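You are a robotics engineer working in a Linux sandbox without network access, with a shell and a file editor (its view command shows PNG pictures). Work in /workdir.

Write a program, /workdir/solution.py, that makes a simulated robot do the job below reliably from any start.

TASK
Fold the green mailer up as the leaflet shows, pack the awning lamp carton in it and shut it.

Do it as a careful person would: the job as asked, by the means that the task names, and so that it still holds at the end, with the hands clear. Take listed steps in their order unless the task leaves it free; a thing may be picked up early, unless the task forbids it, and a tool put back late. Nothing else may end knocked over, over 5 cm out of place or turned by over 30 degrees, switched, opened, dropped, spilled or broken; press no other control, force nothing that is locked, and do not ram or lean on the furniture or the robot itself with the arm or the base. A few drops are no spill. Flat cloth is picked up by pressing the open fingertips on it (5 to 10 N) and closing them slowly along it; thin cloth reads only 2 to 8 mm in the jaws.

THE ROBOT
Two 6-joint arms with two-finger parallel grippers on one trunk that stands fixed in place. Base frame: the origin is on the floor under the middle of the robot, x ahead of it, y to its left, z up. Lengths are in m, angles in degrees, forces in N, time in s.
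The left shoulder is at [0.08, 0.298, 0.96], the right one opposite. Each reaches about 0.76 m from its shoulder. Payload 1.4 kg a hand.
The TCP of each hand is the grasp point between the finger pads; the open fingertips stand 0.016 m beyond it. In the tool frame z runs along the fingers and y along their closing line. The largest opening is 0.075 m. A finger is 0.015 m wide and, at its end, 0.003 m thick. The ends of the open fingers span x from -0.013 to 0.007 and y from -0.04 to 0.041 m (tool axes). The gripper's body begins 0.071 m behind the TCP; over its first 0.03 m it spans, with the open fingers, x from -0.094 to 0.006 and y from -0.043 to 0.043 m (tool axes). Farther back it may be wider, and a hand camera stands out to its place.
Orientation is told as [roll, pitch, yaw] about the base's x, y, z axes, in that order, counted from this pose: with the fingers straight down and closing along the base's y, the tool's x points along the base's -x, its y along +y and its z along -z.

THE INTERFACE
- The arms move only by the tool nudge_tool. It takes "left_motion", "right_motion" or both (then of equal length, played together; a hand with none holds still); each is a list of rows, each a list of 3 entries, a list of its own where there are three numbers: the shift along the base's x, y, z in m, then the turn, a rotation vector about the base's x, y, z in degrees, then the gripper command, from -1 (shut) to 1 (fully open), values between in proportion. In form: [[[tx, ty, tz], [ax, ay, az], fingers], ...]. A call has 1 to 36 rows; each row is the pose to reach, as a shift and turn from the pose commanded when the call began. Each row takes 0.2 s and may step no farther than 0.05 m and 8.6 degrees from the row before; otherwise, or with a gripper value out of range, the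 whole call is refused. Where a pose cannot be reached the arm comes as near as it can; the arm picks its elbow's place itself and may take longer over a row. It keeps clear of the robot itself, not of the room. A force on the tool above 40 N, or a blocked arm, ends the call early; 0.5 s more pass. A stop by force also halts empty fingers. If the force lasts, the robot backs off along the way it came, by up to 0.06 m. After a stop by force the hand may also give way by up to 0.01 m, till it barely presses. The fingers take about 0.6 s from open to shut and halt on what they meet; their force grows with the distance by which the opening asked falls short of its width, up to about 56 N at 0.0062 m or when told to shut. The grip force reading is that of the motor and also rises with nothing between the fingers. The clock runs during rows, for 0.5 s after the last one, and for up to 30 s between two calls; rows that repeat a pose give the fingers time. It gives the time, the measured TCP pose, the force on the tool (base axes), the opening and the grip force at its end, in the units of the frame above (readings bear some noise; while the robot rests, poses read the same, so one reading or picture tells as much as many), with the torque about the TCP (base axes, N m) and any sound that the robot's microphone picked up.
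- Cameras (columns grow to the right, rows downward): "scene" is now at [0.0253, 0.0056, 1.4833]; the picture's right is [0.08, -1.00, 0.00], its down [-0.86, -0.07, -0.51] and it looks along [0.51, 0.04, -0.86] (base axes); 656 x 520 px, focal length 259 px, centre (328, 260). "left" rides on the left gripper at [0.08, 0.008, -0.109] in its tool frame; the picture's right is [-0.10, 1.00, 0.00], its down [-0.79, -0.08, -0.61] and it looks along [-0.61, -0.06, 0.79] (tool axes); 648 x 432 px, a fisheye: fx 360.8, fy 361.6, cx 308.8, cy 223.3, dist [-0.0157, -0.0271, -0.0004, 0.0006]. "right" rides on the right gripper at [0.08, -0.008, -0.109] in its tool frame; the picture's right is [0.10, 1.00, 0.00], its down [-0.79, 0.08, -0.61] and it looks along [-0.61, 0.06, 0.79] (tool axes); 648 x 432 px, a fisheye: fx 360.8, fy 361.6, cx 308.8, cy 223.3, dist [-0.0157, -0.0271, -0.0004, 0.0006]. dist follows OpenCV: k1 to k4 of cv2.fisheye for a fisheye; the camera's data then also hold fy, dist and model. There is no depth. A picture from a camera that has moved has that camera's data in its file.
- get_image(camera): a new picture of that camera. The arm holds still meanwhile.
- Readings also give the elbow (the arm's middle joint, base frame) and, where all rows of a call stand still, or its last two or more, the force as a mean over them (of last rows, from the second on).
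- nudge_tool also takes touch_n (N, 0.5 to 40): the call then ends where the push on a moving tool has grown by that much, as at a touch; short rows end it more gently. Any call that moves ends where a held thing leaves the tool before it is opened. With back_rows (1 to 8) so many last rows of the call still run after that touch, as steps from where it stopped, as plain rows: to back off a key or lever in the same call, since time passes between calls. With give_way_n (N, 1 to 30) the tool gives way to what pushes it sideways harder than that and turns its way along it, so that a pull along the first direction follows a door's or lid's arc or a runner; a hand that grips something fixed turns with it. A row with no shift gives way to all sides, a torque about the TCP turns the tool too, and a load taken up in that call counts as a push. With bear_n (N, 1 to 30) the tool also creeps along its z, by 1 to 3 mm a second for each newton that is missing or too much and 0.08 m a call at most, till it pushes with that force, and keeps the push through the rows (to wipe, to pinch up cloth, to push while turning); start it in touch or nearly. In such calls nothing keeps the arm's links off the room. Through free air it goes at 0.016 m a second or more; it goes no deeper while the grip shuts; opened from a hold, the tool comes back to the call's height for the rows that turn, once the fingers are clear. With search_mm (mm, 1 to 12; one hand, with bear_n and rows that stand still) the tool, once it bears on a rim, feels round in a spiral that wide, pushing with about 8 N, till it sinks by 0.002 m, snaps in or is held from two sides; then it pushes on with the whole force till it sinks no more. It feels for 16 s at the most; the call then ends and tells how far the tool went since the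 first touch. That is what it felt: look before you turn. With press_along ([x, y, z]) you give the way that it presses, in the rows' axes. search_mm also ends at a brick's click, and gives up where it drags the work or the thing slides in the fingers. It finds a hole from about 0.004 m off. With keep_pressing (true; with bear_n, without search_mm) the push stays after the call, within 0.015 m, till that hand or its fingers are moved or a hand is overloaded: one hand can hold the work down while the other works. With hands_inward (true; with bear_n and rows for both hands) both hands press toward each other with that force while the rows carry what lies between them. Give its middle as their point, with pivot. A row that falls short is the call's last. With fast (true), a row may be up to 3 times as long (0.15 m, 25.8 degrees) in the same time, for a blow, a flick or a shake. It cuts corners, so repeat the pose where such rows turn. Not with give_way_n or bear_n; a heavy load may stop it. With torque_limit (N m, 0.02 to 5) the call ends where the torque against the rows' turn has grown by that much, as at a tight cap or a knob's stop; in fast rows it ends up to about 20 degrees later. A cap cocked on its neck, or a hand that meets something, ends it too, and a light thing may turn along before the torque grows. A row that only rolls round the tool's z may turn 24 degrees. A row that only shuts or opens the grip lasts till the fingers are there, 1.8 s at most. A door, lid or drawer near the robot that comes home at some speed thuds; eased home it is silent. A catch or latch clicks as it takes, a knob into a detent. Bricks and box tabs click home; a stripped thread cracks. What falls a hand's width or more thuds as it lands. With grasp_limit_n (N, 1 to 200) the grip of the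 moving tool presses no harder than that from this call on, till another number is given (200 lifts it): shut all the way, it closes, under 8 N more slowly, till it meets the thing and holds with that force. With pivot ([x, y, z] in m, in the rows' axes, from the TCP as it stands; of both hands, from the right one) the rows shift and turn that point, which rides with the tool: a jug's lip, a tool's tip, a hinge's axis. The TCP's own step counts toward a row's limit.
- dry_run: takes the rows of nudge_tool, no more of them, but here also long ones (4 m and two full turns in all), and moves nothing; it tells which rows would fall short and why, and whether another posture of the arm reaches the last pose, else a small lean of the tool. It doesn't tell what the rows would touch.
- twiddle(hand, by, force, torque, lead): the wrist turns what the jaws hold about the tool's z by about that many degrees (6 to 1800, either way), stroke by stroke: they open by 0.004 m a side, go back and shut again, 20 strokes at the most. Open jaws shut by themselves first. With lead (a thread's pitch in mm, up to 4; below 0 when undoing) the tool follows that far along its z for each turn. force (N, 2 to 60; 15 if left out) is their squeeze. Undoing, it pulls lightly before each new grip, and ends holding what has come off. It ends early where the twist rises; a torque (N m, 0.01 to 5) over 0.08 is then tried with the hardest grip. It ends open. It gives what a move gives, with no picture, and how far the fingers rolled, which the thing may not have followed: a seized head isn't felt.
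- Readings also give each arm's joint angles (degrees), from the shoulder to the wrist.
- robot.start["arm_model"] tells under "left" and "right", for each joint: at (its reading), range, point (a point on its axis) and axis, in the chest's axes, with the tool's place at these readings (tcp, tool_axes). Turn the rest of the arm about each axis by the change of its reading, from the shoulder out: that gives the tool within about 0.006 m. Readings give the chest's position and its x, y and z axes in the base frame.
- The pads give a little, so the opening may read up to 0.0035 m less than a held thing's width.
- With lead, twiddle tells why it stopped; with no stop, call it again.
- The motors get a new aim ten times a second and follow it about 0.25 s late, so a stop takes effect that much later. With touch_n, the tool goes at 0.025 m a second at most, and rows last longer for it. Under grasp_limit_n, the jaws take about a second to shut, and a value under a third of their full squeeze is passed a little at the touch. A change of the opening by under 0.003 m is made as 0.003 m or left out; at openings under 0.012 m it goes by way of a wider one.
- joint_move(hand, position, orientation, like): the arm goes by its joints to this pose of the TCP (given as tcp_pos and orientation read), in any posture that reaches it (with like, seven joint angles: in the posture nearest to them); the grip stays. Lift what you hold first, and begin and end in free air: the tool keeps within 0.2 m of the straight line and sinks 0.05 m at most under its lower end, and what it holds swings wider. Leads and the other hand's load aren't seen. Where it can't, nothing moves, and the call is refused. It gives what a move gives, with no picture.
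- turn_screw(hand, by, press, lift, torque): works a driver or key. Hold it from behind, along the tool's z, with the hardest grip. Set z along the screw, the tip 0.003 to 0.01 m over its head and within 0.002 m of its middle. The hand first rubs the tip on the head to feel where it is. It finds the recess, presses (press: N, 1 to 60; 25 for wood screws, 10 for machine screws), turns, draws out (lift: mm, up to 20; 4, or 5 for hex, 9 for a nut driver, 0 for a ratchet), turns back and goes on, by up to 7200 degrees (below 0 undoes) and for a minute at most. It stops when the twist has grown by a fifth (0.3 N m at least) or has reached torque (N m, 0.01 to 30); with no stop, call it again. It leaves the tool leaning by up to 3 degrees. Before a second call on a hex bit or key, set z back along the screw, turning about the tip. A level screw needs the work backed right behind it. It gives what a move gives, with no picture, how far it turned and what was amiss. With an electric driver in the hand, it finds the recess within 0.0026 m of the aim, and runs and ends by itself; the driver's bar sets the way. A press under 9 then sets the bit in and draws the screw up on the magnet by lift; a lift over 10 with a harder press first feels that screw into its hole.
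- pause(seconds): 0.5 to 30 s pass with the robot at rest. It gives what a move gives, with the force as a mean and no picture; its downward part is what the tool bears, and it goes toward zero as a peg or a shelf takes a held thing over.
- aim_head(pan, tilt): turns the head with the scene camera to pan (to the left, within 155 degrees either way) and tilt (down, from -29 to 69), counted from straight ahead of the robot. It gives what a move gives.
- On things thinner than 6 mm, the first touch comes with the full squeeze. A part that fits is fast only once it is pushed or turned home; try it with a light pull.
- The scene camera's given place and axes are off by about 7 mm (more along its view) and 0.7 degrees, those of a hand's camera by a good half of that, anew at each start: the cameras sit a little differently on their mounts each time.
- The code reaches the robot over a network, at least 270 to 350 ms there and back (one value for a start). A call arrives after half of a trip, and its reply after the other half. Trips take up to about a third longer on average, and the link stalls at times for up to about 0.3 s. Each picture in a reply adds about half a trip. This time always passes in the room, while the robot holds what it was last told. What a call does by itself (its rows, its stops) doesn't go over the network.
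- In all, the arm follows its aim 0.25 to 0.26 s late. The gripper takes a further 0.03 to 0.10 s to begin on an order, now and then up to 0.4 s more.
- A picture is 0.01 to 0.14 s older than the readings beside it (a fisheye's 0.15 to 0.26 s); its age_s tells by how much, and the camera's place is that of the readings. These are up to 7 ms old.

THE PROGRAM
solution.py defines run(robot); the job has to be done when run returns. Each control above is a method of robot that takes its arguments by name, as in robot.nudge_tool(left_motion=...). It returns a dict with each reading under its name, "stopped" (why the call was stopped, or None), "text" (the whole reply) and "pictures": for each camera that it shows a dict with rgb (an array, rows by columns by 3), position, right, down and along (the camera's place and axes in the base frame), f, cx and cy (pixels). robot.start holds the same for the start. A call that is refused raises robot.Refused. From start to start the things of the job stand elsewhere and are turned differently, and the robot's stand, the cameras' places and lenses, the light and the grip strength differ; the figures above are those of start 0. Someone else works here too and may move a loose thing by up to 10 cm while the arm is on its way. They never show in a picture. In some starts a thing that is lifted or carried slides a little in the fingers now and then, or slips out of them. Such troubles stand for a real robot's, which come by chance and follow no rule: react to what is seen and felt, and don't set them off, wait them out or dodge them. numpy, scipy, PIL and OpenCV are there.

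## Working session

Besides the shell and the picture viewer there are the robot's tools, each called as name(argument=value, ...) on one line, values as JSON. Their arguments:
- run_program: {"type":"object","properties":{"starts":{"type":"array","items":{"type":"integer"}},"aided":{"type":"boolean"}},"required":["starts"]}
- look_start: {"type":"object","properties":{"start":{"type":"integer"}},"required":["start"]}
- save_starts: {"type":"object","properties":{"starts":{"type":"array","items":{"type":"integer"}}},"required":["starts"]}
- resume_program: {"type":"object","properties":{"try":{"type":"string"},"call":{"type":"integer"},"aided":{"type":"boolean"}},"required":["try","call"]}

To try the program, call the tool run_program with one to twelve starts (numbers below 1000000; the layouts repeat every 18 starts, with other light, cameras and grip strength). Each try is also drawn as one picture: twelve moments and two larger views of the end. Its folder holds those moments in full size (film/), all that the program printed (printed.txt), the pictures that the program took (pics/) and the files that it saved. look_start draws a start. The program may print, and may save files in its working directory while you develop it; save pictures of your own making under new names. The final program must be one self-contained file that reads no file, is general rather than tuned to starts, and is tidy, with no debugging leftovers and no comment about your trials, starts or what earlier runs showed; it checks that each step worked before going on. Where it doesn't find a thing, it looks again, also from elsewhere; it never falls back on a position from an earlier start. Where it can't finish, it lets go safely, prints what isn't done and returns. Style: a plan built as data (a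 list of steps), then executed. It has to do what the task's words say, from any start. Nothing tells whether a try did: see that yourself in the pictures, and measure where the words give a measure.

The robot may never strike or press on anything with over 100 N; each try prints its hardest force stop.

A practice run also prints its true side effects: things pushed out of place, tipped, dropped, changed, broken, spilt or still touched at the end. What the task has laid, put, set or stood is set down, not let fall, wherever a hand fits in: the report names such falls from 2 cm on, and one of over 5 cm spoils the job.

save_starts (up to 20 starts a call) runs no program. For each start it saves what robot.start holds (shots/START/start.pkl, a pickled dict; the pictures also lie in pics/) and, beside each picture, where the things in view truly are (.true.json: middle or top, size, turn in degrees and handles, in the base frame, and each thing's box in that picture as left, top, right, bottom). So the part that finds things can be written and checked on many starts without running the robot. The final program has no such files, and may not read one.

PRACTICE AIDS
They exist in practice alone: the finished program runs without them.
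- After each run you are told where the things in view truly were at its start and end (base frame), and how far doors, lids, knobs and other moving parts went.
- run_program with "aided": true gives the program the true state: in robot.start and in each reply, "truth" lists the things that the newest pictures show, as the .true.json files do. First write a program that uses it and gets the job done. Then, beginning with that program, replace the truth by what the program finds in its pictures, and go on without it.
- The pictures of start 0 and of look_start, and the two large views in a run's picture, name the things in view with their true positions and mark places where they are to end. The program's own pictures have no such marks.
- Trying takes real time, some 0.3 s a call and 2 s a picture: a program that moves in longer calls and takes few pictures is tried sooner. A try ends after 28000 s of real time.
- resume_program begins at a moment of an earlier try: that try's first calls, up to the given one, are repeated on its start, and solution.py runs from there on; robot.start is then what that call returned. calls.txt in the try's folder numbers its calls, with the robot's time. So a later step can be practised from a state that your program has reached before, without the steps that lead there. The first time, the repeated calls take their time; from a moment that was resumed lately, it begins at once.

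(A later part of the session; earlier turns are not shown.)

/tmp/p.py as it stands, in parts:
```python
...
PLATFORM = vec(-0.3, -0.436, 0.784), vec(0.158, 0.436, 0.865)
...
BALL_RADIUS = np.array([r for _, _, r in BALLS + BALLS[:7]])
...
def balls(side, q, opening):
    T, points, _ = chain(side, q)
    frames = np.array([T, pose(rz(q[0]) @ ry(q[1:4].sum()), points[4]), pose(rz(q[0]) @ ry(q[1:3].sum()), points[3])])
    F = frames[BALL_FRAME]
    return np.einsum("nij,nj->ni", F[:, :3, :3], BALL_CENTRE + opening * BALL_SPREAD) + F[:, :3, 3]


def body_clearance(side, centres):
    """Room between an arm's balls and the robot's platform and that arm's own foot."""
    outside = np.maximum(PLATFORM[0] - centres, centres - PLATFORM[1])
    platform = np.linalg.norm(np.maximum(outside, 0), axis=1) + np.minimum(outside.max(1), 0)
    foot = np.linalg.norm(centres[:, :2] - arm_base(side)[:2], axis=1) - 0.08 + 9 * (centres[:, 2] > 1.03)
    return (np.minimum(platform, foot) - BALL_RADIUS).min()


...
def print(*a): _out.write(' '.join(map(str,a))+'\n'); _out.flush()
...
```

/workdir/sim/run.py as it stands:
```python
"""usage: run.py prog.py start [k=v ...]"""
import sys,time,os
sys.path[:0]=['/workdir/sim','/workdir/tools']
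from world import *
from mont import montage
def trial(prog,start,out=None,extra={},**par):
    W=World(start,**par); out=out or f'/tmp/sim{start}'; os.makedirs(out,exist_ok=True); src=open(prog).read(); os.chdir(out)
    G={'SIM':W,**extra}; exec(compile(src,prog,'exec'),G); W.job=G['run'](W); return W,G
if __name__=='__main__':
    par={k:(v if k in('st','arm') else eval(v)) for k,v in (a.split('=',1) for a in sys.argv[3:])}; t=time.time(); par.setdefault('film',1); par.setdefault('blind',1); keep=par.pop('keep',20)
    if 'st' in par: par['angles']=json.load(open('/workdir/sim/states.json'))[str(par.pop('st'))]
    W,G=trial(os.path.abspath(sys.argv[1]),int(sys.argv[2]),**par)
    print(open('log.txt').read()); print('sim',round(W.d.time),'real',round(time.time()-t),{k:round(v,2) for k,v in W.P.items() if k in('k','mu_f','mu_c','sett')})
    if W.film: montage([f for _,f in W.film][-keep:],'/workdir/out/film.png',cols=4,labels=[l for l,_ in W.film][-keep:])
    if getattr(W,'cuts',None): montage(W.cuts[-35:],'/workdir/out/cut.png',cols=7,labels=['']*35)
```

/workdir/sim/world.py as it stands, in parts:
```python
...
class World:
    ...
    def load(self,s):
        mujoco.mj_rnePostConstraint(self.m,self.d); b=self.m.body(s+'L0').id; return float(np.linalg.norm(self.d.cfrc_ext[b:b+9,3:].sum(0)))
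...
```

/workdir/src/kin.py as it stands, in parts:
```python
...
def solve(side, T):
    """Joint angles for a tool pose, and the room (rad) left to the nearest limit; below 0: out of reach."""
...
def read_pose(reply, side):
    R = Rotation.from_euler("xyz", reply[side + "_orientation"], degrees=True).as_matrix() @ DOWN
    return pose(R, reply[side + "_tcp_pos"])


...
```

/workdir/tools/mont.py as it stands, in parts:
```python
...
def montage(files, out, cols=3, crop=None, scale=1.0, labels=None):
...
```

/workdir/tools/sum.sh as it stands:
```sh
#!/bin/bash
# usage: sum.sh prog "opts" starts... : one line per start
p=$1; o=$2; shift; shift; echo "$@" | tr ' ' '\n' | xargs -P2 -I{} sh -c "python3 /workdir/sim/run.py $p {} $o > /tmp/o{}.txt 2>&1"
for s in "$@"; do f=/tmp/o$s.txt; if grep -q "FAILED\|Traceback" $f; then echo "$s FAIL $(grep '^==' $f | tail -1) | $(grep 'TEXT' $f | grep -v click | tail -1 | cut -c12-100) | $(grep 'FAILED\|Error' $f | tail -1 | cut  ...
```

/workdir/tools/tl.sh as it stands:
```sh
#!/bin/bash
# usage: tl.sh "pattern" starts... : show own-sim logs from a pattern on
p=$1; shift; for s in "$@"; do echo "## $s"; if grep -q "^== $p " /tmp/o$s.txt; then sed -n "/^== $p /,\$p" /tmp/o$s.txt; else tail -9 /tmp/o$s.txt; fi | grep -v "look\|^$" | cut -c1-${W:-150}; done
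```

```bash
cd /workdir && tools/tl.sh 28 17 8 16 | grep -v "option" | cut -c1-140 | awk '/^##/{n=0} {n++; if(n<=9) print}'; tools/tl.sh 31 7 13 9 | grep -v "option" | cut -c1-140; grep -h stroke /tmp/o{7,13,0,8,9,16,17,4,14,3}.txt | sed 's/np.float64//;s/stroke//' | tr -d '\n '
```

```text
## 17
== 28 raise_back left 
   stroke (90, 88, 36)
[121] pinched 349s @411,175,-94 l[-104,70,46]w2 r[147,-28,132]w0 
[122] stands 354s @408,173,-97 tilt(1, 1) l[-105,32,27]w2 r[145,-18,132]w0 front=87 back=90 lid=0 LFE=81 LBE=90 LI=19
== 29 sweep right right outer
[125] started 365s @454,148,-70 l[-120,37,25]w2 r[178,-73,11]w0 LFE=71 LBE=63 RO=13 RT=13 RI=30
[126] swept 369s @471,146,-63 l[-124,39,24]w1 r[64,-79,54]w0 LFE=85 LBE=54 RO=20 RT=6 RI=18
[127] left 371s @493,139,-50 l[-133,43,17]w0 r[98,-160,100]w0 front=84 LBE=41 RO=26
## 8
== 28 raise_back left 
   stroke (90, 72, 32)
[123] pinched 360s @446,150,-85 l[-134,61,38]w1 r[104,-79,130]w0 back=48 LBE=45
[125] stands 366s @476,142,-59 tilt(2, 4) l[-139,39,23]w1 r[37,-139,130]w0 back=90 lid=0 LBE=39 RO=-3 RW=0
== 29 sweep right right outer
   TEXT 128 right hand out of reach, approached as far as the arm can: rows 3 (right: out of reach [ 11.  85. -66. -51. -49.  -6.])
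[128] FAILED stopped 372s @491,144,-51 tilt(2, 4) l[-145,44,21]w1 r[252,-28,30]w0 LBE=31
sim 372 real 36 {'k': 1.0, 'mu_f': 1.0, 'mu_c': 0.5, 'sett': 0.6}
## 16
== 28 raise_back left 
   stroke (90, np.float64(76.2), 48)
[122] pinched 358s @415,177,-92 tilt(1, 2) l[-115,58,45]w0 r[146,-39,137]w0 RI=17
[122] FAILED pinch 358s @415,177,-92 tilt(1, 2) l[-115,58,45]w0 r[146,-39,137]w0 
sim 358 real 30 {'k': 1.14, 'mu_f': 0.83, 'mu_c': 0.46, 'sett': 0.59}
## 7
== 31 unpinch left 
[139] let go 398s @415,191,-90 l[-93,-9,93]w30 r[105,-12,37]w9 back=84 LBE=92
== 32 sweep left left back ear
[142] started 406s @447,190,-92 tilt(4, 5) l[-92,25,46]w0 r[106,-14,39]w8 front=80 lid=-2 LBE=118
[143] swept 409s @450,187,-93 tilt(2, 3) l[-69,45,37]w0 r[106,-13,36]w8 LBE=156 LT=0
[144] left 412s @436,191,-91 l[-136,18,136]w0 r[105,-12,33]w8 LBE=92
== 33 sweep left left outer
[147] started 422s @422,192,-90 l[-207,2,11]w0 r[105,-13,33]w9 front=85 lid=2 LT=12 LI=31
[148] swept 425s @417,186,-88 l[-107,-1,70]w0 r[105,-13,33]w9 front=91 back=81 LFE=89 LBE=107 LO=76 LT=70 LI=36
[149] left 428s @424,190,-90 l[-202,-8,99]w0 r[106,-12,32]w8 front=87 lid=-1 LBE=90 LO=18 LT=38 LI=20
== 34 roll left 
   settle 13.6 mm 2.3 + 4.4 N
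[153] over 437s @419,182,-88 tilt(1, 1) l[-104,-12,63]w63 r[106,-11,33]w9 front=91 lid=2 LBE=93 LO=63 LT=30 LI=77
[154] half 439s @411,180,-87 tilt(2, 2) l[-85,-10,58]w62 r[105,-11,34]w9 flap=-3 LBE=129 LO=82 LT=26 LI=82
[155] squeezed 442s @415,187,-87 l[-77,-14,49]w65 r[105,-12,31]w9 LBE=155 LO=91 LT=31 LI=73
[155] FAILED roll 442s @415,187,-87 l[-77,-14,49]w65 r[105,-12,31]w9 
sim 442 real 48 {'k': 1.18, 'mu_f': 0.97, 'mu_c': 0.57, 'sett': 0.58}
## 13
== 31 unpinch left 
[138] let go 398s @423,179,-93 tilt(2, 3) l[-111,-22,86]w30 r[105,-7,47]w9 back=43 lid=-5 RFE=108 RBE=105 RO=91
== 32 sweep left left back ear
[141] started 405s @445,183,-95 tilt(6, 7) l[-100,60,60]w0 r[106,-9,50]w8 back=46 lid=-2 LBE=106 RFE=105
[142] swept 408s @456,175,-96 tilt(6, 7) l[-77,74,46]w0 r[106,-10,51]w8 back=29 lid=-5 LBE=150 RBE=100
[143] left 411s @446,185,-94 tilt(6, 8) l[-118,43,153]w0 r[106,-10,50]w9 back=39 LBE=81
== 33 sweep left left outer
[146] started 418s @446,191,-95 tilt(6, 8) l[-209,-3,18]w0 r[107,-10,50]w9 LO=-4 LT=13 LI=33
[147] swept 422s @451,178,-96 tilt(6, 7) l[-123,-10,52]w0 r[105,-10,50]w9 LO=2 LT=81 LI=65
[148] left 424s @446,186,-94 tilt(6, 8) l[-194,-17,96]w0 r[106,-10,50]w9 LT=42 LI=34
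== 34 roll left 
   travel spare 0.0 [np.float64(0.026), np.float64(-0.006)]
   settle 34.9 mm 2.3 + 8.0 N
[152] over 434s @441,158,-96 tilt(7, 15) l[-141,-9,48]w59 r[108,-7,47]w9 front=69 LT=59 RFE=116 RBE=104 RO=95
[153] half 436s @437,162,-95 tilt(6, 11) l[-152,-8,30]w44 r[107,-6,48]w8 LT=65 LW=-3 RBE=110
[154] squeezed 440s @450,159,-95 tilt(4, 4) l[-167,-10,28]w3 r[103,-8,50]w9 LFE=-3 LO=19 LT=78 LI=0 RFE=112 RBE=106 RO=93
[154] FAILED roll 440s @450,159,-95 tilt(4, 4) l[-167,-10,28]w3 r[103,-8,50]w9 
sim 440 real 44 {'k': 1.32, 'mu_f': 0.96, 'mu_c': 0.57, 'sett': 0.59}
## 9
== 31 unpinch left 
[139] let go 399s @427,168,-86 tilt(2, 3) l[-121,-11,95]w30 r[105,-8,24]w8 front=80 back=84 LBE=76
== 32 sweep left left back ear
[142] started 406s @431,167,-87 tilt(2, 2) l[-111,28,44]w0 r[106,-8,22]w8 front=77 lid=-3 LFE=7 LBE=97
[143] swept 409s @448,161,-89 tilt(3, 4) l[-83,36,39]w0 r[106,-8,24]w8 back=80 LBE=135
[144] left 411s @448,160,-89 tilt(3, 4) l[-143,-11,137]w0 r[106,-9,24]w8 LFE=10 LBE=81
== 33 sweep left left outer
[147] started 420s @426,168,-87 tilt(1, 1) l[-199,-2,9]w0 r[105,-7,22]w9 front=83 back=74 LBE=78 LT=15 LI=34 RFE=92
[148] swept 423s @427,164,-87 tilt(1, 1) l[-109,-4,54]w0 r[104,-7,23]w9 LFE=7 LT=35 LI=29
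[149] left 426s @425,174,-87 tilt(2, 4) l[-182,-11,99]w0 r[105,-7,26]w9 
== 34 roll left 
   travel spare 0.0 [np.float64(0.036), np.float64(0.003)]
[152] over 434s @431,169,-87 tilt(1, 1) l[-84,-22,62]w58 r[104,-7,29]w8 back=71 LW=-0
[153] half 436s @430,177,-87 tilt(2, 4) l[-88,-22,34]w43 r[106,-8,31]w8 
[154] squeezed 439s @432,176,-87 tilt(2, 4) l[-97,-26,17]w0 r[106,-9,30]w8 LI=32
[154] FAILED roll 439s @432,176,-87 tilt(2, 4) l[-97,-26,17]w0 r[106,-9,30]w8 
sim 440 real 49 {'k': 1.32, 'mu_f': 0.79, 'mu_c': 0.54, 'sett': 0.6}
(60,90,8)(84,90,32)(90,88,48)(70,60,16)(91,60,40)(90,(76.4),48)(50,90,0)(70,90,16)(90,88,36)(60,35,16)(84,35,32)(90,72,32)(70,60,16)(91,60,40)(90,(76.7),48)(70,60,16)(91,60,40)(90,(76.2),48)(50,90,0)(70,90,16)(90,88,36)(50,90,0)(70,90,16)(90,88,36)(70,35,24)(84,35,32)(90,(52.5),36)(50,90,0)(70,90,16)(90,88,32)
```

```bash
cd /workdir && cp /tmp/p.py solution.py && echo "PICS=('scene',)" >> solution.py
```

```text
(no output)
```

run_program(starts=[0,4,14,7,13], aided=true)

```text
start 0: the program ran to its end; ended at 83 s after 44 calls; force stops 0; side effects: none; picture: runs/019_start0/film.png
truly, at the start (base frame, m): green mailer middle [0.394, 0.272, 0.741], turned -82.0 degrees; awning lamp carton middle [0.582, -0.269, 0.756], turned -59.0 degrees; green mailer inside top [0.398, 0.273, 0.743], turned -82.0 degrees; green mailer front wall middle [0.297, 0.259, 0.741], turned to 0.0 degrees (shut 90.0, open 0.0); green mailer left front ear middle [0.279, 0.393, 0.741], turned to -0.0 degrees (shut 90.0, open 0.0); green mailer right front ear middle [0.316, 0.125, 0.741], turned to -0.0 degrees (shut 90.0, open 0.0); green mailer left outer wall middle [0.374, 0.411, 0.741], turned to 0.0 degrees (shut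 90.0, open 0.0); green mailer left wall top middle [0.37, 0.445, 0.741], turned to 0.0 degrees (shut 90.0, open 0.0); green mailer right outer wall middle [0.413, 0.134, 0.741], turned to 0.0 degrees (shut 90.0, open 0.0); green mailer back wall middle [0.491, 0.286, 0.741], turned to -0.0 degrees (shut 90.0, open 0.0); green mailer left inner wall middle [0.365, 0.479, 0.741], turned to 0.0 degrees (shut 90.0, open 0.0); green mailer right wall top middle [0.418, 0.099, 0.741], turned to 0.0 degrees (shut 90.0, open 0.0); green mailer left back ear middle [0.471, 0.419, 0.741], turned to 0.0 degrees (shut 90.0, open 0.0); green mailer right inner wall middle [0.422, 0.065, 0.741], turned to 0.0 degrees (shut 90.0, open 0.0); drill bit middle [0.515, -0.16, 0.743], turned -7.0 degrees; green mailer right back ear middle [0.508, 0.152, 0.741], turned to 0.0 degrees (shut 90.0, open 0.0)
truly, at the end (base frame, m): green mailer middle [0.399, 0.166, 0.742], turned -89.0 degrees; awning lamp carton middle [0.582, -0.269, 0.756], turned -59.0 degrees; green mailer inside top [0.403, 0.166, 0.743], turned -89.0 degrees; green mailer right back ear middle [0.497, 0.033, 0.742], turned to 0.0 degrees (shut 90.0, open 0.0); green mailer back wall middle [0.497, 0.167, 0.742], turned to 0.0 degrees (shut 90.0, open 0.0); green mailer right outer wall middle [0.401, 0.026, 0.742], turned to 0.0 degrees (shut 90.0, open 0.0); green mailer right lid wing middle [0.596, 0.048, 0.742], turned to 0.1 degrees (shut 90.0, open 0.0); green mailer right wall top middle [0.401, -0.009, 0.742], turned to 0.4 degrees (shut 90.0, open 0.0); green mailer lid middle [0.593, 0.169, 0.742], turned to -0.0 degrees (shut 90.0, open 0.0); green mailer right inner wall middle [0.402, -0.043, 0.742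], turned to 0.1 degrees (shut 90.0, open 0.0); green mailer left back ear middle [0.494, 0.271, 0.771], turned to 92.4 degrees (shut 90.0, open 0.0); green mailer right front ear middle [0.304, 0.029, 0.742], turned to 0.1 degrees (shut 90.0, open 0.0); green mailer front wall middle [0.301, 0.164, 0.742], turned to 0.0 degrees (shut 90.0, open 0.0); green mailer tuck flap middle [0.686, 0.17, 0.742], turned to 0.0 degrees (shut 90.0, open 0.0); drill bit middle [0.515, -0.16, 0.743], turned -7.0 degrees; green mailer left lid wing middle [0.593, 0.289, 0.742], turned to 0.1 degrees (shut 90.0, open 0.0)
truly, parts that move: green mailer front wall turns from 90 (shut) to 0 (open) degrees: 0 at the start, 0 to 0 on the way, 0 at the end; green mailer left front ear turns from 90 (shut) to 0 (open) degrees: -0 at the start, -0 to -0 on the way, 0 at the end; green mailer right front ear turns from 90 (shut) to 0 (open) degrees: -0 at the start, -0 to 0.1 on the way, 0.1 at the end; green mailer left outer wall turns from 90 (shut) to 0 (open) degrees: 0 at the start, 0 to 0 on the way, 0 at the end; green mailer left wall top turns from 90 (shut) to 0 (open) degrees: 0 at the start, 0 to 0 on the way, -0 at the end; green mailer right outer wall turns from 90 (shut) to 0 (open) degrees: 0 at the start, -0.1 to 0.1 on the way, 0 at the end; green mailer back wall turns from 90 (shut) to 0 (open) degrees: -0 at the start, -0.1 to -0 on the way, 0 at the end; green mailer left inner wall turns from 90 (shut) to 0 (open) degrees: 0 at the start, 0 to 0 on the way, -0 at the end

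start 4: the program ran to its end; ended at 80 s after 44 calls; force stops 0; side effects: none; picture: runs/019_start4/film.png
truly, at the start (base frame, m): green mailer middle [0.422, 0.079, 0.741], turned -110.0 degrees; awning lamp carton middle [0.738, -0.245, 0.756], turned -81.0 degrees; green mailer inside top [0.426, 0.078, 0.743], turned -110.0 degrees; green mailer front wall middle [0.33, 0.112, 0.741], turned to 0.0 degrees (shut 90.0, open 0.0); green mailer left front ear middle [0.376, 0.239, 0.741], turned to -0.0 degrees (shut 90.0, open 0.0); green mailer right front ear middle [0.286, -0.016, 0.741], turned to -0.0 degrees (shut 90.0, open 0.0); green mailer left outer wall middle [0.469, 0.211, 0.741], turned to 0.0 degrees (shut 90.0, open 0.0); green mailer right outer wall middle [0.376, -0.053, 0.741], turned to 0.0 degrees (shut 90.0, open 0.0); green mailer left wall top middle [0.481, 0.244, 0.741], turned to 0.0 degrees (shut 90.0, open 0.0); green mailer back wall middle [0.515, 0.046, 0.741], turned to -0.0 degrees (shut 90.0, open 0.0); green mailer right wall top middle [0.364, -0.086, 0.741], turned to 0.0 degrees (shut 90.0, open 0.0); green mailer left inner wall middle [0.492, 0.276, 0.741], turned to 0.0 degrees (shut 90.0, open 0.0); green mailer left back ear middle [0.559, 0.174, 0.741], turned to 0.0 degrees (shut 90.0, open 0.0); green mailer right inner wall middle [0.352, -0.118, 0.741], turned to 0.0 degrees (shut 90.0, open 0.0); green mailer right back ear middle [0.468, -0.08, 0.741], turned to 0.0 degrees (shut 90.0, open 0.0); green mailer lid middle [0.606, 0.014, 0.741], turned to -0.0 degrees (shut 90.0, open 0.0)
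truly, at the end (base frame, m): green mailer middle [0.401, 0.171, 0.742], turned -92.0 degrees; awning lamp carton middle [0.738, -0.245, 0.756], turned -81.0 degrees; green mailer inside top [0.405, 0.171, 0.743], turned -92.0 degrees; green mailer right back ear middle [0.493, 0.034, 0.745], turned to 6.7 degrees (shut 90.0, open 0.0); green mailer back wall middle [0.499, 0.168, 0.742], turned to -0.0 degrees (shut 90.0, open 0.0); green mailer right outer wall middle [0.396, 0.032, 0.742], turned to 0.0 degrees (shut 90.0, open 0.0); green mailer right lid wing middle [0.593, 0.045, 0.742], turned to 0.0 degrees (shut 90.0, open 0.0); green mailer right wall top middle [0.395, -0.003, 0.742], turned to -0.0 degrees (shut 90.0, open 0.0); green mailer lid middle [0.595, 0.165, 0.741], turned to -0.0 degrees (shut 90.0, open 0.0); green mailer right inner wall middle [0.394, -0.038, 0.742], turned to 0.0 degrees (shut 90.0, open 0.0); green mailer left back ear middle [0.501, 0.272, 0.771], turned to 92.6 degrees (shut 90.0, open 0.0); green mailer right front ear middle [0.3, 0.04, 0.742], turned to 0.1 degrees (shut 90.0, open 0.0); green mailer front wall middle [0.303, 0.175, 0.742], turned to -0.0 degrees (shut 90.0, open 0.0); green mailer tuck flap middle [0.688, 0.162, 0.742], turned to 0.0 degrees (shut 90.0, open 0.0); green mailer left lid wing middle [0.6, 0.286, 0.742], turned to 0.1 degrees (shut 90.0, open 0.0); green mailer left outer wall middle [0.405, 0.311, 0.742], turned to -0.0 degrees (shut 90.0, open 0.0)
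truly, parts that move: green mailer front wall turns from 90 (shut) to 0 (open) degrees: 0 at the start, 0 to 0 on the way, -0 at the end; green mailer left front ear turns from 90 (shut) to 0 (open) degrees: -0 at the start, -0 to -0 on the way, 0 at the end; green mailer right front ear turns from 90 (shut) to 0 (open) degrees: -0 at the start, -0 to 0.1 on the way, 0.1 at the end; green mailer left outer wall turns from 90 (shut) to 0 (open) degrees: 0 at the start, 0 to 0 on the way, -0 at the end; green mailer right outer wall turns from 90 (shut) to 0 (open) degrees: 0 at the start, 0 to 0.1 on the way, 0 at the end; green mailer left wall top turns from 90 (shut) to 0 (open) degrees: 0 at the start, 0 to 0 on the way, -0 at the end; green mailer back wall turns from 90 (shut) to 0 (open) degrees: -0 at the start, -0 to 3.7 on the way, -0 at the end; green mailer right wall top turns from 90 (shut) to 0 (open) degrees: 0 at the start, 0 to 0 on the way, -0 at the end

start 14: the program ran to its end; ended at 24 s after 14 calls; force stops 0; side effects: none; picture: runs/019_start14/film.png
truly, at the start (base frame, m): green mailer middle [0.248, 0.164, 0.741], turned -89.0 degrees; awning lamp carton middle [0.602, -0.141, 0.756], turned 173.0 degrees; green mailer inside top [0.252, 0.164, 0.743], turned -89.0 degrees; green mailer left back ear middle [0.343, 0.3, 0.741], turned to 0.0 degrees (shut 90.0, open 0.0); green mailer back wall middle [0.346, 0.166, 0.741], turned to -0.0 degrees (shut 90.0, open 0.0); green mailer left outer wall middle [0.246, 0.304, 0.741], turned to 0.0 degrees (shut 90.0, open 0.0); green mailer left wall top middle [0.246, 0.339, 0.741], turned to 0.0 degrees (shut 90.0, open 0.0); green mailer left lid wing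 middle [0.442, 0.287, 0.741], turned to 0.0 degrees (shut 90.0, open 0.0); green mailer lid middle [0.442, 0.167, 0.741], turned to -0.0 degrees (shut 90.0, open 0.0); green mailer left inner wall middle [0.245, 0.374, 0.741], turned to 0.0 degrees (shut 90.0, open 0.0); green mailer left front ear middle [0.15, 0.298, 0.741], turned to -0.0 degrees (shut 90.0, open 0.0); green mailer front wall middle [0.15, 0.163, 0.741], turned to 0.0 degrees (shut 90.0, open 0.0); green mailer right back ear middle [0.346, 0.031, 0.741], turned to 0.0 degrees (shut 90.0, open 0.0); green mailer right outer wall middle [0.25, 0.024, 0.741], turned to 0.0 degrees (shut 90.0, open 0.0); green mailer tuck flap middle [0.535, 0.168, 0.741], turned to -0.0 degrees (shut 90.0, open 0.0); green mailer right lid wing middle [0.446, 0.046, 0.741], turned to 0.0 degrees (shut 90.0, open 0.0)
truly, at the end (base frame, m): green mailer middle [0.248, 0.165, 0.742], turned -90.0 degrees; awning lamp carton middle [0.602, -0.141, 0.756], turned 173.0 degrees; green mailer inside top [0.252, 0.165, 0.743], turned -90.0 degrees; green mailer left back ear middle [0.343, 0.3, 0.75], turned to 17.4 degrees (shut 90.0, open 0.0); green mailer right outer wall middle [0.249, 0.025, 0.742], turned to 0.0 degrees (shut 90.0, open 0.0); green mailer front wall middle [0.15, 0.164, 0.742], turned to -0.0 degrees (shut 90.0, open 0.0); green mailer left wall top middle [0.246, 0.34, 0.742], turned to 0.0 degrees (shut 90.0, open 0.0); green mailer left inner wall middle [0.246, 0.374, 0.742], turned to -0.0 degrees (shut 90.0, open 0.0); green mailer right front ear middle [0.152, 0.03, 0.742], turned to 0.0 degrees (shut 90.0, open 0.0); green mailer left outer wall middle [0.246, 0.305, 0.742], turned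 to 0.1 degrees (shut 90.0, open 0.0); green mailer right wall top middle [0.249, -0.01, 0.742], turned to -0.0 degrees (shut 90.0, open 0.0); green mailer back wall middle [0.346, 0.166, 0.741], turned to -0.0 degrees (shut 90.0, open 0.0); green mailer left lid wing middle [0.443, 0.287, 0.742], turned to 0.1 degrees (shut 90.0, open 0.0); green mailer right back ear middle [0.345, 0.031, 0.742], turned to 0.0 degrees (shut 90.0, open 0.0); green mailer right inner wall middle [0.249, -0.044, 0.742], turned to -0.0 degrees (shut 90.0, open 0.0); green mailer left front ear middle [0.15, 0.299, 0.742], turned to 0.0 degrees (shut 90.0, open 0.0)
truly, parts that move: green mailer left back ear turns from 90 (shut) to 0 (open) degrees: 0 at the start, 0 to 44.5 on the way, 17.4 at the end; green mailer back wall turns from 90 (shut) to 0 (open) degrees: -0 at the start, -0 to -0 on the way, -0 at the end; green mailer left outer wall turns from 90 (shut) to 0 (open) degrees: 0 at the start, 0 to 0.1 on the way, 0.1 at the end; green mailer left wall top turns from 90 (shut) to 0 (open) degrees: 0 at the start, 0 to 0 on the way, 0 at the end; green mailer left lid wing turns from 90 (shut) to 0 (open) degrees: 0 at the start, 0 to 0.1 on the way, 0.1 at the end; green mailer lid turns from 90 (shut) to 0 (open) degrees: -0 at the start, -0 to -0 on the way, 0 at the end; green mailer left inner wall turns from 90 (shut) to 0 (open) degrees: 0 at the start, 0 to 0 on the way, -0 at the end; green mailer left front ear turns from 90 (shut) to 0 (open) degrees: -0 at the start, -0 to -0 on the way, 0 at the end

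start 7: the program ran to its end; ended at 272 s after 118 calls; force stops 0; side effects: none; picture: runs/019_start7/film.png
truly, at the start (base frame, m): green mailer middle [0.347, 0.2, 0.741], turned -88.0 degrees; awning lamp carton middle [0.774, -0.127, 0.756], turned -43.0 degrees; green mailer inside top [0.351, 0.2, 0.743], turned -88.0 degrees; green mailer front wall middle [0.249, 0.196, 0.741], turned to 0.0 degrees (shut 90.0, open 0.0); green mailer right inner wall middle [0.356, -0.009, 0.741], turned to 0.0 degrees (shut 90.0, open 0.0); green mailer right front ear middle [0.256, 0.061, 0.741], turned to -0.0 degrees (shut 90.0, open 0.0); green mailer right wall top middle [0.355, 0.025, 0.741], turned to 0.0 degrees (shut 90.0, open 0.0); green mailer left outer wall middle [0.341, 0.34, 0.741], turned to 0.0 degrees (shut 90.0, open 0.0); green mailer left front ear middle [0.245, 0.33, 0.741], turned to -0.0 degrees (shut 90.0, open 0.0); green mailer back wall middle [0.445, 0.204, 0.741], turned to -0.0 degrees (shut 90.0, open 0.0); green mailer right outer wall middle [0.353, 0.06, 0.741], turned to 0.0 degrees (shut 90.0, open 0.0); green mailer left wall top middle [0.34, 0.375, 0.741], turned to 0.0 degrees (shut 90.0, open 0.0); green mailer left back ear middle [0.438, 0.339, 0.741], turned to 0.0 degrees (shut 90.0, open 0.0); green mailer left inner wall middle [0.338, 0.409, 0.741], turned to 0.0 degrees (shut 90.0, open 0.0); green mailer right back ear middle [0.449, 0.069, 0.741], turned to 0.0 degrees (shut 90.0, open 0.0); green mailer lid middle [0.541, 0.208, 0.741], turned to -0.0 degrees (shut 90.0, open 0.0)
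truly, at the end (base frame, m): green mailer middle [0.398, 0.17, 0.742], turned -93.0 degrees; awning lamp carton middle [0.774, -0.127, 0.756], turned -43.0 degrees; green mailer inside top [0.402, 0.17, 0.743], turned -93.0 degrees; green mailer front wall middle [0.301, 0.176, 0.75], turned to 15.5 degrees (shut 90.0, open 0.0); green mailer left front ear middle [0.31, 0.31, 0.75], turned to 0.0 degrees (shut 90.0, open 0.0); green mailer left outer wall middle [0.406, 0.31, 0.742], turned to 0.1 degrees (shut 90.0, open 0.0); green mailer left wall top middle [0.408, 0.345, 0.742], turned to -1.2 degrees (shut 90.0, open 0.0); green mailer left back ear middle [0.475, 0.27, 0.784], turned to 91.6 degrees (shut 90.0, open 0.0); green mailer back wall middle [0.489, 0.165, 0.761], turned to 38.8 degrees (shut 90.0, open 0.0); green mailer right front ear middle [0.295, 0.041, 0.75], turned to 0.6 degrees (shut 90.0, open 0.0); green mailer left inner wall middle [0.41, 0.378, 0.748], turned to 12.8 degrees (shut 90.0, open 0.0); green mailer right outer wall middle [0.39, 0.03, 0.742], turned to 0.1 degrees (shut 90.0, open 0.0); green mailer right back ear middle [0.463, 0.061, 0.784], turned to 89.7 degrees (shut 90.0, open 0.0); green mailer right wall top middle [0.388, -0.004, 0.742], turned to -0.5 degrees (shut 90.0, open 0.0); green mailer lid middle [0.564, 0.161, 0.821], turned to -0.5 degrees (shut 90.0, open 0.0); green mailer left lid wing middle [0.572, 0.281, 0.822], turned to 0.1 degrees (shut 90.0, open 0.0)
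truly, parts that move: green mailer front wall turns from 90 (shut) to 0 (open) degrees: 0 at the start, 0 to 15.5 on the way, 15.5 at the end; green mailer right inner wall turns from 90 (shut) to 0 (open) degrees: 0 at the start, 0 to 37.7 on the way, 12.8 at the end; green mailer right front ear turns from 90 (shut) to 0 (open) degrees: -0 at the start, -0 to 0.7 on the way, 0.6 at the end; green mailer right wall top turns from 90 (shut) to 0 (open) degrees: 0 at the start, -0.5 to 4.3 on the way, -0.5 at the end; green mailer left outer wall turns from 90 (shut) to 0 (open) degrees: 0 at the start, 0 to 0.1 on the way, 0.1 at the end; green mailer left front ear turns from 90 (shut) to 0 (open) degrees: -0 at the start, -0 to -0 on the way, 0 at the end; green mailer back wall turns from 90 (shut) to 0 (open) degrees: -0 at the start, -0.1 to 85.1 on the way, 38.8 at the end; green mailer right outer wall turns from 90 (shut) to 0 (open) degrees: 0 at the start, 0 to 0.7 on the way, 0.1 at the end

start 13: the program ran to its end; ended at 284 s after 126 calls; force stops 0; side effects: spare mailer is still touched; picture: runs/019_start13/film.png
truly, at the start (base frame, m): green mailer middle [0.307, 0.184, 0.741], turned -85.0 degrees; awning lamp carton middle [0.704, -0.133, 0.756], turned 59.0 degrees; green mailer inside top [0.311, 0.184, 0.743], turned -85.0 degrees; green mailer front wall middle [0.21, 0.175, 0.741], turned to 0.0 degrees (shut 90.0, open 0.0); green mailer back wall middle [0.405, 0.192, 0.741], turned to -0.0 degrees (shut 90.0, open 0.0); green mailer right outer wall middle [0.319, 0.044, 0.741], turned to 0.0 degrees (shut 90.0, open 0.0); green mailer left outer wall middle [0.295, 0.323, 0.741], turned to 0.0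 degrees (shut 90.0, open 0.0); green mailer right front ear middle [0.223, 0.041, 0.741], turned to -0.0 degrees (shut 90.0, open 0.0); green mailer left front ear middle [0.199, 0.31, 0.741], turned to -0.0 degrees (shut 90.0, open 0.0); green mailer right wall top middle [0.322, 0.01, 0.741], turned to 0.0 degrees (shut 90.0, open 0.0); green mailer left wall top middle [0.292, 0.358, 0.741], turned to 0.0 degrees (shut 90.0, open 0.0); green mailer right back ear middle [0.415, 0.058, 0.741], turned to 0.0 degrees (shut 90.0, open 0.0); green mailer left back ear middle [0.392, 0.326, 0.741], turned to 0.0 degrees (shut 90.0, open 0.0); green mailer right inner wall middle [0.325, -0.025, 0.741], turned to 0.0 degrees (shut 90.0, open 0.0); green mailer left inner wall middle [0.289, 0.392, 0.741], turned to 0.0 degrees (shut 90.0, open 0.0); green mailer lid middle [0.501, 0.201, 0.741], turned to -0.0 degrees (shut 90.0, open 0.0)
truly, at the end (base frame, m): green mailer middle [0.4, 0.168, 0.741], turned -95.0 degrees; awning lamp carton middle [0.704, -0.133, 0.756], turned 59.0 degrees; green mailer inside top [0.404, 0.168, 0.743], turned -95.0 degrees; green mailer right outer wall middle [0.387, 0.029, 0.742], turned to 0.1 degrees (shut 90.0, open 0.0); green mailer right back ear middle [0.458, 0.059, 0.784], turned to 92.4 degrees (shut 90.0, open 0.0); green mailer front wall middle [0.303, 0.177, 0.748], turned to 12.7 degrees (shut 90.0, open 0.0); green mailer right wall top middle [0.383, -0.006, 0.742], turned to -1.2 degrees (shut 90.0, open 0.0); green mailer back wall middle [0.489, 0.16, 0.763], turned to 42.3 degrees (shut 90.0, open 0.0); green mailer right front ear middle [0.291, 0.043, 0.748], turned to 0.2 degrees (shut 90.0, open 0.0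); green mailer right inner wall middle [0.38, -0.039, 0.748], turned to 12.9 degrees (shut 90.0, open 0.0); green mailer left front ear middle [0.317, 0.311, 0.748], turned to 0.1 degrees (shut 90.0, open 0.0); green mailer right lid wing middle [0.55, 0.033, 0.828], turned to 0.2 degrees (shut 90.0, open 0.0); green mailer lid middle [0.56, 0.153, 0.827], turned to -0.6 degrees (shut 90.0, open 0.0); green mailer left back ear middle [0.48, 0.275, 0.783], turned to 73.0 degrees (shut 90.0, open 0.0); green mailer left outer wall middle [0.413, 0.308, 0.742], turned to 0.1 degrees (shut 90.0, open 0.0); green mailer left wall top middle [0.416, 0.342, 0.742], turned to -1.3 degrees (shut 90.0, open 0.0)
truly, parts that move: green mailer front wall turns from 90 (shut) to 0 (open) degrees: 0 at the start, 0 to 12.7 on the way, 12.7 at the end; green mailer back wall turns from 90 (shut) to 0 (open) degrees: -0 at the start, -0.3 to 92 on the way, 42.3 at the end; green mailer right outer wall turns from 90 (shut) to 0 (open) degrees: 0 at the start, 0 to 0.3 on the way, 0.1 at the end; green mailer left outer wall turns from 90 (shut) to 0 (open) degrees: 0 at the start, -0.1 to 0.2 on the way, 0.1 at the end; green mailer right front ear turns from 90 (shut) to 0 (open) degrees: -0 at the start, -0 to 0.3 on the way, 0.2 at the end; green mailer left front ear turns from 90 (shut) to 0 (open) degrees: -0 at the start, -0 to 0.1 on the way, 0.1 at the end; green mailer right wall top turns from 90 (shut) to 0 (open) degrees: 0 at the start, -1.3 to 5.9 on the way, -1.2 at the end; green mailer left wall top turns from 90 (shut) to 0 (open) degrees: 0 at the start, -1.3 to 1.4 on the way, -1.3 at the end
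```

```bash
cd /workdir; for s in 0 4 14; do echo "## $s"; grep -v "^$" runs/019_start$s/log.txt | tail -7 | cut -c1-200; done; for s in 7 13; do echo "## $s"; grep -v "^$" runs/019_start$s/log.txt | tail -14 | cut -c1-260; done
```

```text
## 0
   look left 58 1.02 [ 0.3 -5.6  7.2 -7.8  1.6 -0.4] moved [10.9  3.3 13.5]
   look left 43 0.6 [ 0.4 -4.9  8.  -5.8  2.8 -1.9] moved [ -4.1 -14.2  -8.1]
   press -10.0
[41] tilted 80s @397,164,-89 l[116,62,13]w0 
[43] pried 82s @399,166,-89 l[100,88,81]w75 
[44] FAILED pry 82s @399,166,-89 l[100,88,81]w75 
real 256
## 4
   look left 148 0.7 [ 2.   1.6 -2.7  4.3  1.6 -5.2] moved [-1.1 -1.1 -1.9]
   look left 117 0.82 [ 2.   1.9 -2.6  3.5  1.7 -5.1] moved [ 0.6  2.4 -2.4]
   press -9.5
[41] tilted 77s @402,171,-91 l[123,91,14]w40 back=-0 RBE=6
[43] pried 79s @401,171,-92 l[99,104,88]w74 
[44] FAILED pry 79s @401,171,-92 l[99,104,88]w74 
real 262
## 14
[8] tilted 14s @248,165,-90 l[-130,94,27]w60 LBE=44
[10] pried 16s @248,165,-90 l[-197,87,73]w75 LBE=17
== 2 hold right 
   look right 121 0.3 [ 0.3  0.2  0.9 -1.4  1.9 -1.5] moved [ 1.5  4.  -5.1]
   TEXT 13 right hand out of reach, approached as far as the arm can: row 4 (row 4: the arm would meet the robot's body; short by 0.018 m and 0.0 degrees)
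[14] FAILED stopped 24s @248,165,-90 l[-193,88,73]w75 r[51,-21,61]w0 
real 54
## 7
== 18 pry left right inner
   option 6 of 8 0.016
   look left 125 0.82 [-0.7  1.1 -0.9  1.4 -3.4  5.3] moved [-14.3   9.1  -1.5]
   look left 123 0.67 [-0.5  1.2 -1.3  0.8 -3.2  5.4] moved [3.  3.4 1.9]
   press -7.2
[108] tilted 252s @399,168,-93 l[196,3,28]w55 RT=4 RI=38
[110] pried 255s @398,171,-94 l[169,3,77]w75 RT=-0 RI=13
== 19 pry left front
   option 1 of 4 0.015
   look left 126 0.6 [-1.   1.4 -1.3  0.5 -2.2  5.2] moved [ 5.3 -1.5 -1.1]
   look left 105 0.68 [-1.1  1.3 -1.4  0.5 -2.   4.8] moved [0.8 0.4 0.4]
   TEXT 117 stopped in row 11 (left hand): the held thing left the tool; the commanded pose is now the measured one
[118] FAILED stopped 271s @398,170,-93 l[-39,-83,9]w28 front=16
real 857
## 13
   look left 116 0.44 [ 1.6  0.8 -0.7  0.6  2.4  1. ] moved [0.3 0.8 0.5]
   press -14.0
[117] tilted 264s @399,168,-95 l[-40,-80,11]w30 front=13
[119] pried 266s @400,168,-95 l[-88,-102,76]w75 
== 20 stand_by left 
== 21 hold right 
   option 1 of 12 0.015
   look right 197 0.43 [-1.4  1.4 -0.9  2.5  0.1  0.7] moved [-2.3 -0.7 -0. ]
[124] holds 279s @400,168,-95 l[-238,-44,151]w75 r[69,10,3]w0 
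== 22 sweep left front
   option 4 of 6 0.008
   TEXT 125 left hand out of reach, approached as far as the arm can: row 13 (row 13: the arm would meet the robot's body; short by 0.006 m and 2.0 degrees)
[126] FAILED stopped 283s @400,168,-95 l[14,-149,62]w0 r[70,10,3]w0 
real 850
```

```bash
cd /workdir && ls runs/019_start13/pics | tail -12; sed -n '/== 17/,$p' runs/019_start13/log.txt | cut -c1-150 | head -24; cat tools/mont.py; cat tools/lg.py
```

```text
132_left.json
132_left.png
134_left.json
134_left.png
140_scene.json
140_scene.png
143_right.json
143_right.png
145_scene.json
145_scene.png
147_scene.json
147_scene.png
== 17 pry left left inner
   option 4 of 8 0.015
   look left 118 0.6 [ 0.8  0.6 -0.5  0.8  2.6 -0.2] moved [ 7.7  2.4 -0.1]
   look left 89 0.63 [ 0.5  0.7 -0.7 -0.   2.6 -0.3] moved [-0.   4.5  0.9]
   press -12.7
[99] tilted 228s @401,168,-96 l[-195,-3,22]w55 LI=40
[101] pried 231s @401,168,-96 l[-278,2,85]w75 LI=13
== 18 pry left right inner
   option 6 of 8 0.013
   look left 129 0.8 [ 1.4  0.7 -0.2  1.1  1.   1.1] moved [-15.3   2.3  -2.3]
   look left 122 0.66 [ 1.6  0.6 -0.3  0.2  1.5  1.4] moved [2.5 3.3 1.7]
   press -7.4
[108] tilted 245s @401,168,-96 l[198,-1,26]w56 RT=6 RI=36
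[110] pried 248s @401,168,-96 l[173,3,79]w75 RT=-1 RI=13
== 19 pry left front
   option 2 of 4 0.013
   look left 121 0.54 [ 1.5  0.7 -0.5  0.5  2.3  1.4] moved [ 2.9 -0.3  0.5]
   look left 116 0.44 [ 1.6  0.8 -0.7  0.6  2.4  1. ] moved [0.3 0.8 0.5]
   press -14.0
[117] tilted 264s @399,168,-95 l[-40,-80,11]w30 front=13
[119] pried 266s @400,168,-95 l[-88,-102,76]w75 
== 20 stand_by left 
== 21 hold right 
   option 1 of 12 0.015
import sys, numpy as np
from PIL import Image, ImageDraw
def montage(files, out, cols=3, crop=None, scale=1.0, labels=None):
    ims=[]
    for i,f in enumerate(files):
        im=Image.open(f).convert('RGB') if isinstance(f,str) else Image.fromarray(f)
        if crop: im=im.crop(crop)
        if scale!=1: im=im.resize((int(im.width*scale),int(im.height*scale)),Image.LANCZOS)
        d=ImageDraw.Draw(im); t=labels[i] if labels else (f if isinstance(f,str) else str(i))
        t and d.rectangle((0,0,6*len(t)+4,12),fill=(0,0,0)); d.text((2,0),t,fill=(255,255,0))
        ims.append(im)
    w=max(i.width for i in ims); h=max(i.height for i in ims)
    rows=(len(ims)+cols-1)//cols
    M=Image.new('RGB',(w*cols,h*rows))
    for k,im in enumerate(ims): M.paste(im,((k%cols)*w,(k//cols)*h))
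    M.save(out)
"""usage: lg.py run side a b : measured finger tips in the box frame"""
import sys,pickle
for f in ['kin','cam','model','body','motion']: exec(open(f'/workdir/src/{f}.py').read())
np.set_printoptions(precision=1,suppress=True,linewidth=170)
L=pickle.load(open(f'/workdir/runs/{sys.argv[1]}/log.pkl','rb'))['log']; s=sys.argv[2]
for e in L:
    r=e['r']
    if int(sys.argv[3])<=e['call']<=int(sys.argv[4]) and s+'_opening' in r:
        q=solve(s,read_pose(r,s))[0]; T=inverse(e['box'])@forward(s,q+e['offset'][s]); W=inverse(e['box'])@forward(s,e['want'][s]+e['offset'][s]); w=r[s+'_opening']
        print(e['call'],'tips',apply(T,vec(0,w/2,TIP))*1e3,apply(T,vec(0,-w/2,TIP))*1e3,'err',(apply(T,vec(0,0,TIP))-apply(W,vec(0,0,TIP)))*1e3,'w',round(w*1e3,1),'sq',r[s+'_gripper_force'],'F',e['box'][:3,:3].T@r[s+'_wrist_force'],{k:round(v) for k,v in e['angles'].items() if abs(v)>2})
```

```bash
cd /workdir && python3 -c "
import sys; sys.path.insert(0,'tools')
from mont import montage
d='runs/019_start13/pics/'
from PIL import Image
import numpy as np
a=np.array(Image.open(d+'140_scene.png').convert('RGB').crop((110,130,438,390)).resize((656,520),Image.LANCZOS))
montage([a,d+'143_right.png'],'out/m.png',cols=2)
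"; python3 tools/lg.py 019_start13 left 113 119 | cut -c1-200; ls runs/019_start13/
```

```text
113 tips [-38.  -65.   19.8] [ -38.5 -140.    18. ] err [-3.3 -3.6 -1.9] w 75.0 sq 0.1 F [1.7 0.3 2.1] {'back': 42, 'left back ear': 73, 'left inner': 13, 'right back ear': 92, 'right inner': 13}
115 tips [-37.7 -64.    3.3] [ -38.  -138.7    0.7] err [-2.9 -2.5 -1.8] w 74.7 sq 0.1 F [ 0.2 -2.4 22.1] {'back': 42, 'left back ear': 73, 'left inner': 13, 'right back ear': 92, 'right inner': 13}
116 tips [-37.  -66.2   3.5] [ -37.5 -128.7    0.8] err [-3.  -0.7 -1.6] w 62.5 sq 10.0 F [-0.4 -0.4 21.5] {'back': 42, 'left back ear': 73, 'left inner': 13, 'right back ear': 92, 'right inner': 13}
117 tips [-39.8 -67.7   1.6] [-40.9 -91.4  19.9] err [ -3.6   9.4 -16. ] w 30.0 sq 0.0 F [-0.7 -5.3  6.1] {'front': 13, 'back': 42, 'left back ear': 73, 'left inner': 13, 'right back ear': 92, 'right 
118 tips [-87.  -65.1  69.5] [ -88.3 -138.9   82.7] err [-0.8  0.  -2.5] w 75.0 sq 0.0 F [0.5 3.6 0.3] {'front': 13, 'back': 42, 'left back ear': 73, 'left inner': 13, 'right back ear': 92, 'right inn
calls.txt
film
film.png
log.pkl
log.txt
pics
printed.txt
solution.py
```

View /workdir/out/m.png

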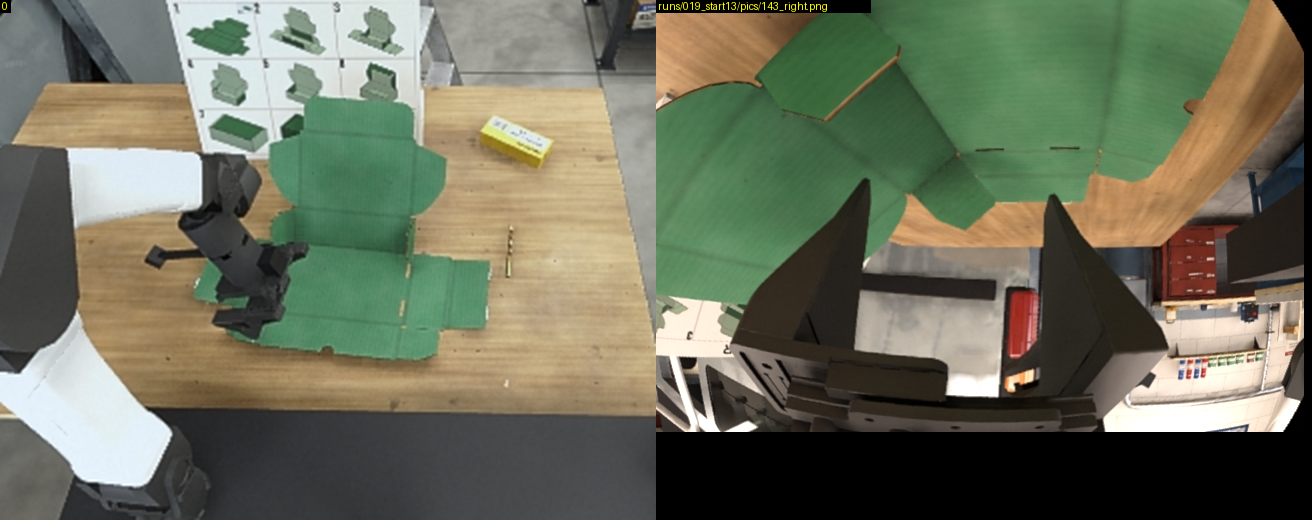

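```bash
cd /workdir && sed -n '12,15p' runs/019_start14/calls.txt | cut -c1-300; cat > /tmp/a.py <<'EOF'
import sys,pickle
for f in ['kin','cam','model','body','motion']: exec(open(f'/workdir/src/{f}.py').read())
np.set_printoptions(precision=3,suppress=True,linewidth=170)
for run,call,s in (('019_start14',13,'right'),('019_start13',125,'left')):
    L=pickle.load(open(f'/workdir/runs/{run}/log.pkl','rb'))['log']; e=L[call-1]; r=e['r']
    q=solve(s,read_pose(r,s))[0]; print(r['text'][:200].replace('\n',' ') if 0 else '',np.degrees(q).round(),np.degrees(e['want'][s]).round(),r[s+'_tcp_pos'],r[s+'_orientation'],r[s+'_elbow'],r[s+'_opening'])
    c=balls(s,q,r[s+'_opening']); outside=np.maximum(PLATFORM[0]-c,c-PLATFORM[1]); d=np.linalg.norm(np.maximum(outside,0),axis=1)+np.minimum(outside.max(1),0)-BALL_RADIUS
    k=np.argsort(d)[:3]; print(k,d[k],c[k],body_clearance(s,c))
EOF
python3 /tmp/a.py; cat src/kin.py | sed -n '60,133p'
```

```text
12 21.8 s get_image
13 23.6 s nudge_tool
14 23.9 s get_image
 [ 65.  34.   9. -65. -12. -20.] [ 65.  41.  12. -76. -12. -21.] [0.2236, 0.109, 0.8206] [3.5, -25.0, 87.5] [0.1289, -0.148, 1.179] 0.0
[7 4 2] [0.03  0.04  0.045] [[0.191 0.081 0.892]
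 [0.21  0.087 0.869]
 [0.214 0.125 0.868]] 0.030432015215863212
 [-52.   1.  56. -67. -12.  43.] [-53.   3.  56. -71. -13.  43.] [0.2466, 0.1675, 0.8201] [16.1, 0.7, -93.5] [0.0752, 0.2802, 1.2242] 0.0
[10  8 26] [0.022 0.025 0.039] [[0.185 0.085 0.886]
 [0.191 0.167 0.882]
 [0.208 0.082 0.874]] 0.021924482027781692
    return np.asarray(points, float) @ T[:3, :3].T + T[:3, 3]


def blend(A, B, t):
    return pose(turn(t * rotvec(B[:3, :3] @ A[:3, :3].T)) @ A[:3, :3], (1 - t) * A[:3, 3] + t * B[:3, 3])


def gap(A, B):
    """Distance and angle between two poses."""
    return np.linalg.norm(A[:3, 3] - B[:3, 3]), np.linalg.norm(rotvec(B[:3, :3] @ A[:3, :3].T))


def arm_base(side):
    return vec(0.06, -0.3 * MIRROR[side], 0.96)


def chain(side, q):
    """Tool pose, and a point on and the direction of each joint's axis."""
    R0 = rz(q[0])
    R1, R2, R3 = R0 @ ry(q[1]), R0 @ ry(q[1] + q[2]), R0 @ ry(q[1] + q[2] + q[3])
    R4 = R3 @ rx(-q[4])
    R5 = R4 @ rz(-q[5]) @ DOWN
    shoulder = arm_base(side) + 0.02 * R0[:, 0]
    elbow = shoulder + UPPER_ARM * R1[:, 2]
    wrist = elbow + R2 @ vec(0.245, 0, 0.06)
    centre = wrist - WRIST_LINK * R3[:, 2]
    points = np.array([arm_base(side), shoulder, elbow, wrist, centre, centre])
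    axes = np.array([R0[:, 2], R0[:, 1], R0[:, 1], R0[:, 1], -R3[:, 0], -R4[:, 2]])
    return pose(R5, centre + R5 @ WRIST_TO_TCP), points, axes


def forward(side, q):
    return chain(side, q)[0]


def jacobian(side, q):
    T, points, axes = chain(side, q)
    return np.vstack([np.cross(axes, T[:3, 3] - points).T, axes.T])


def solve(side, T):
    """Joint angles for a tool pose, and the room (rad) left to the nearest limit; below 0: out of reach."""
    centre = T[:3, 3] - T[:3, :3] @ WRIST_TO_TCP - arm_base(side)
    yaw = np.arctan2(centre[1], centre[0])
    M = rz(-yaw) @ T[:3, :3] @ DOWN
    pitch = np.arctan2(M[0, 2], M[2, 2])
    swing = np.arcsin(np.clip(M[1, 2], -1, 1))
    roll = -np.arctan2(M[1, 0], M[1, 1])
    r = np.hypot(centre[0], centre[1]) - 0.02 + WRIST_LINK * np.sin(pitch)
    h = centre[2] + WRIST_LINK * np.cos(pitch)
    c = (r * r + h * h - UPPER_ARM ** 2 - FOREARM ** 2) / (2 * UPPER_ARM * FOREARM)
    bend = np.arccos(np.clip(c, -1, 1))
    shoulder = np.arctan2(r, h) - np.arctan2(FOREARM * np.sin(bend), UPPER_ARM + FOREARM * np.cos(bend))
    elbow = bend - np.pi / 2 + FOREARM_BEND
    q = vec(yaw, shoulder, elbow, pitch - shoulder - elbow, swing, roll)
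    room = min((q - JOINT_LOW).min(), (JOINT_HIGH - q).min(), bend - 0.25 if c < 1 else 0.75 - c)
    return q, room


def read_pose(reply, side):
    R = Rotation.from_euler("xyz", reply[side + "_orientation"], degrees=True).as_matrix() @ DOWN
    return pose(R, reply[side + "_tcp_pos"])


def read_joints(reply, side):
    a, s = np.radians(reply[side + "_joint angles"]), MIRROR[side]
    return vec(s * a[0], a[1], a[3] - np.pi / 2, a[4] - np.pi / 2, s * (a[5] - np.pi / 2), s * a[6])


def aim(pointing, back):
    """Tool axes: z along `pointing`, x (the camera's side) as near to `back` as can be."""
    z = unit(pointing)
    x = unit(np.asarray(back, float) - np.dot(back, z) * z)
    return np.column_stack([x, np.cross(z, x), z])
```

```bash
cd /workdir && ls runs/019_start14/film runs/019_start13/film; python3 -c "
import sys,glob; sys.path.insert(0,'tools')
from mont import montage
from PIL import Image
f=sorted(glob.glob('runs/019_start14/film/*'))[-2:]+sorted(glob.glob('runs/019_start13/film/*'))[-2:]
print([Image.open(x).size for x in f])
montage(f,'out/m.png',cols=2,scale=0.6)
"
```

```text
runs/019_start13/film:
00_0s.png
01_26s.png
02_44s.png
03_60s.png
04_79s.png
05_97s.png
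06_121s.png
07_148s.png
08_204s.png
09_212s.png
10_266s.png
11_284s.png

runs/019_start14/film:
00_0s.png
01_6s.png
02_6s.png
03_14s.png
04_14s.png
05_17s.png
06_17s.png
07_24s.png
08_24s.png
09_24s.png
10_24s.png
11_24s.png
[(640, 400), (640, 400), (640, 400), (640, 400)]
```

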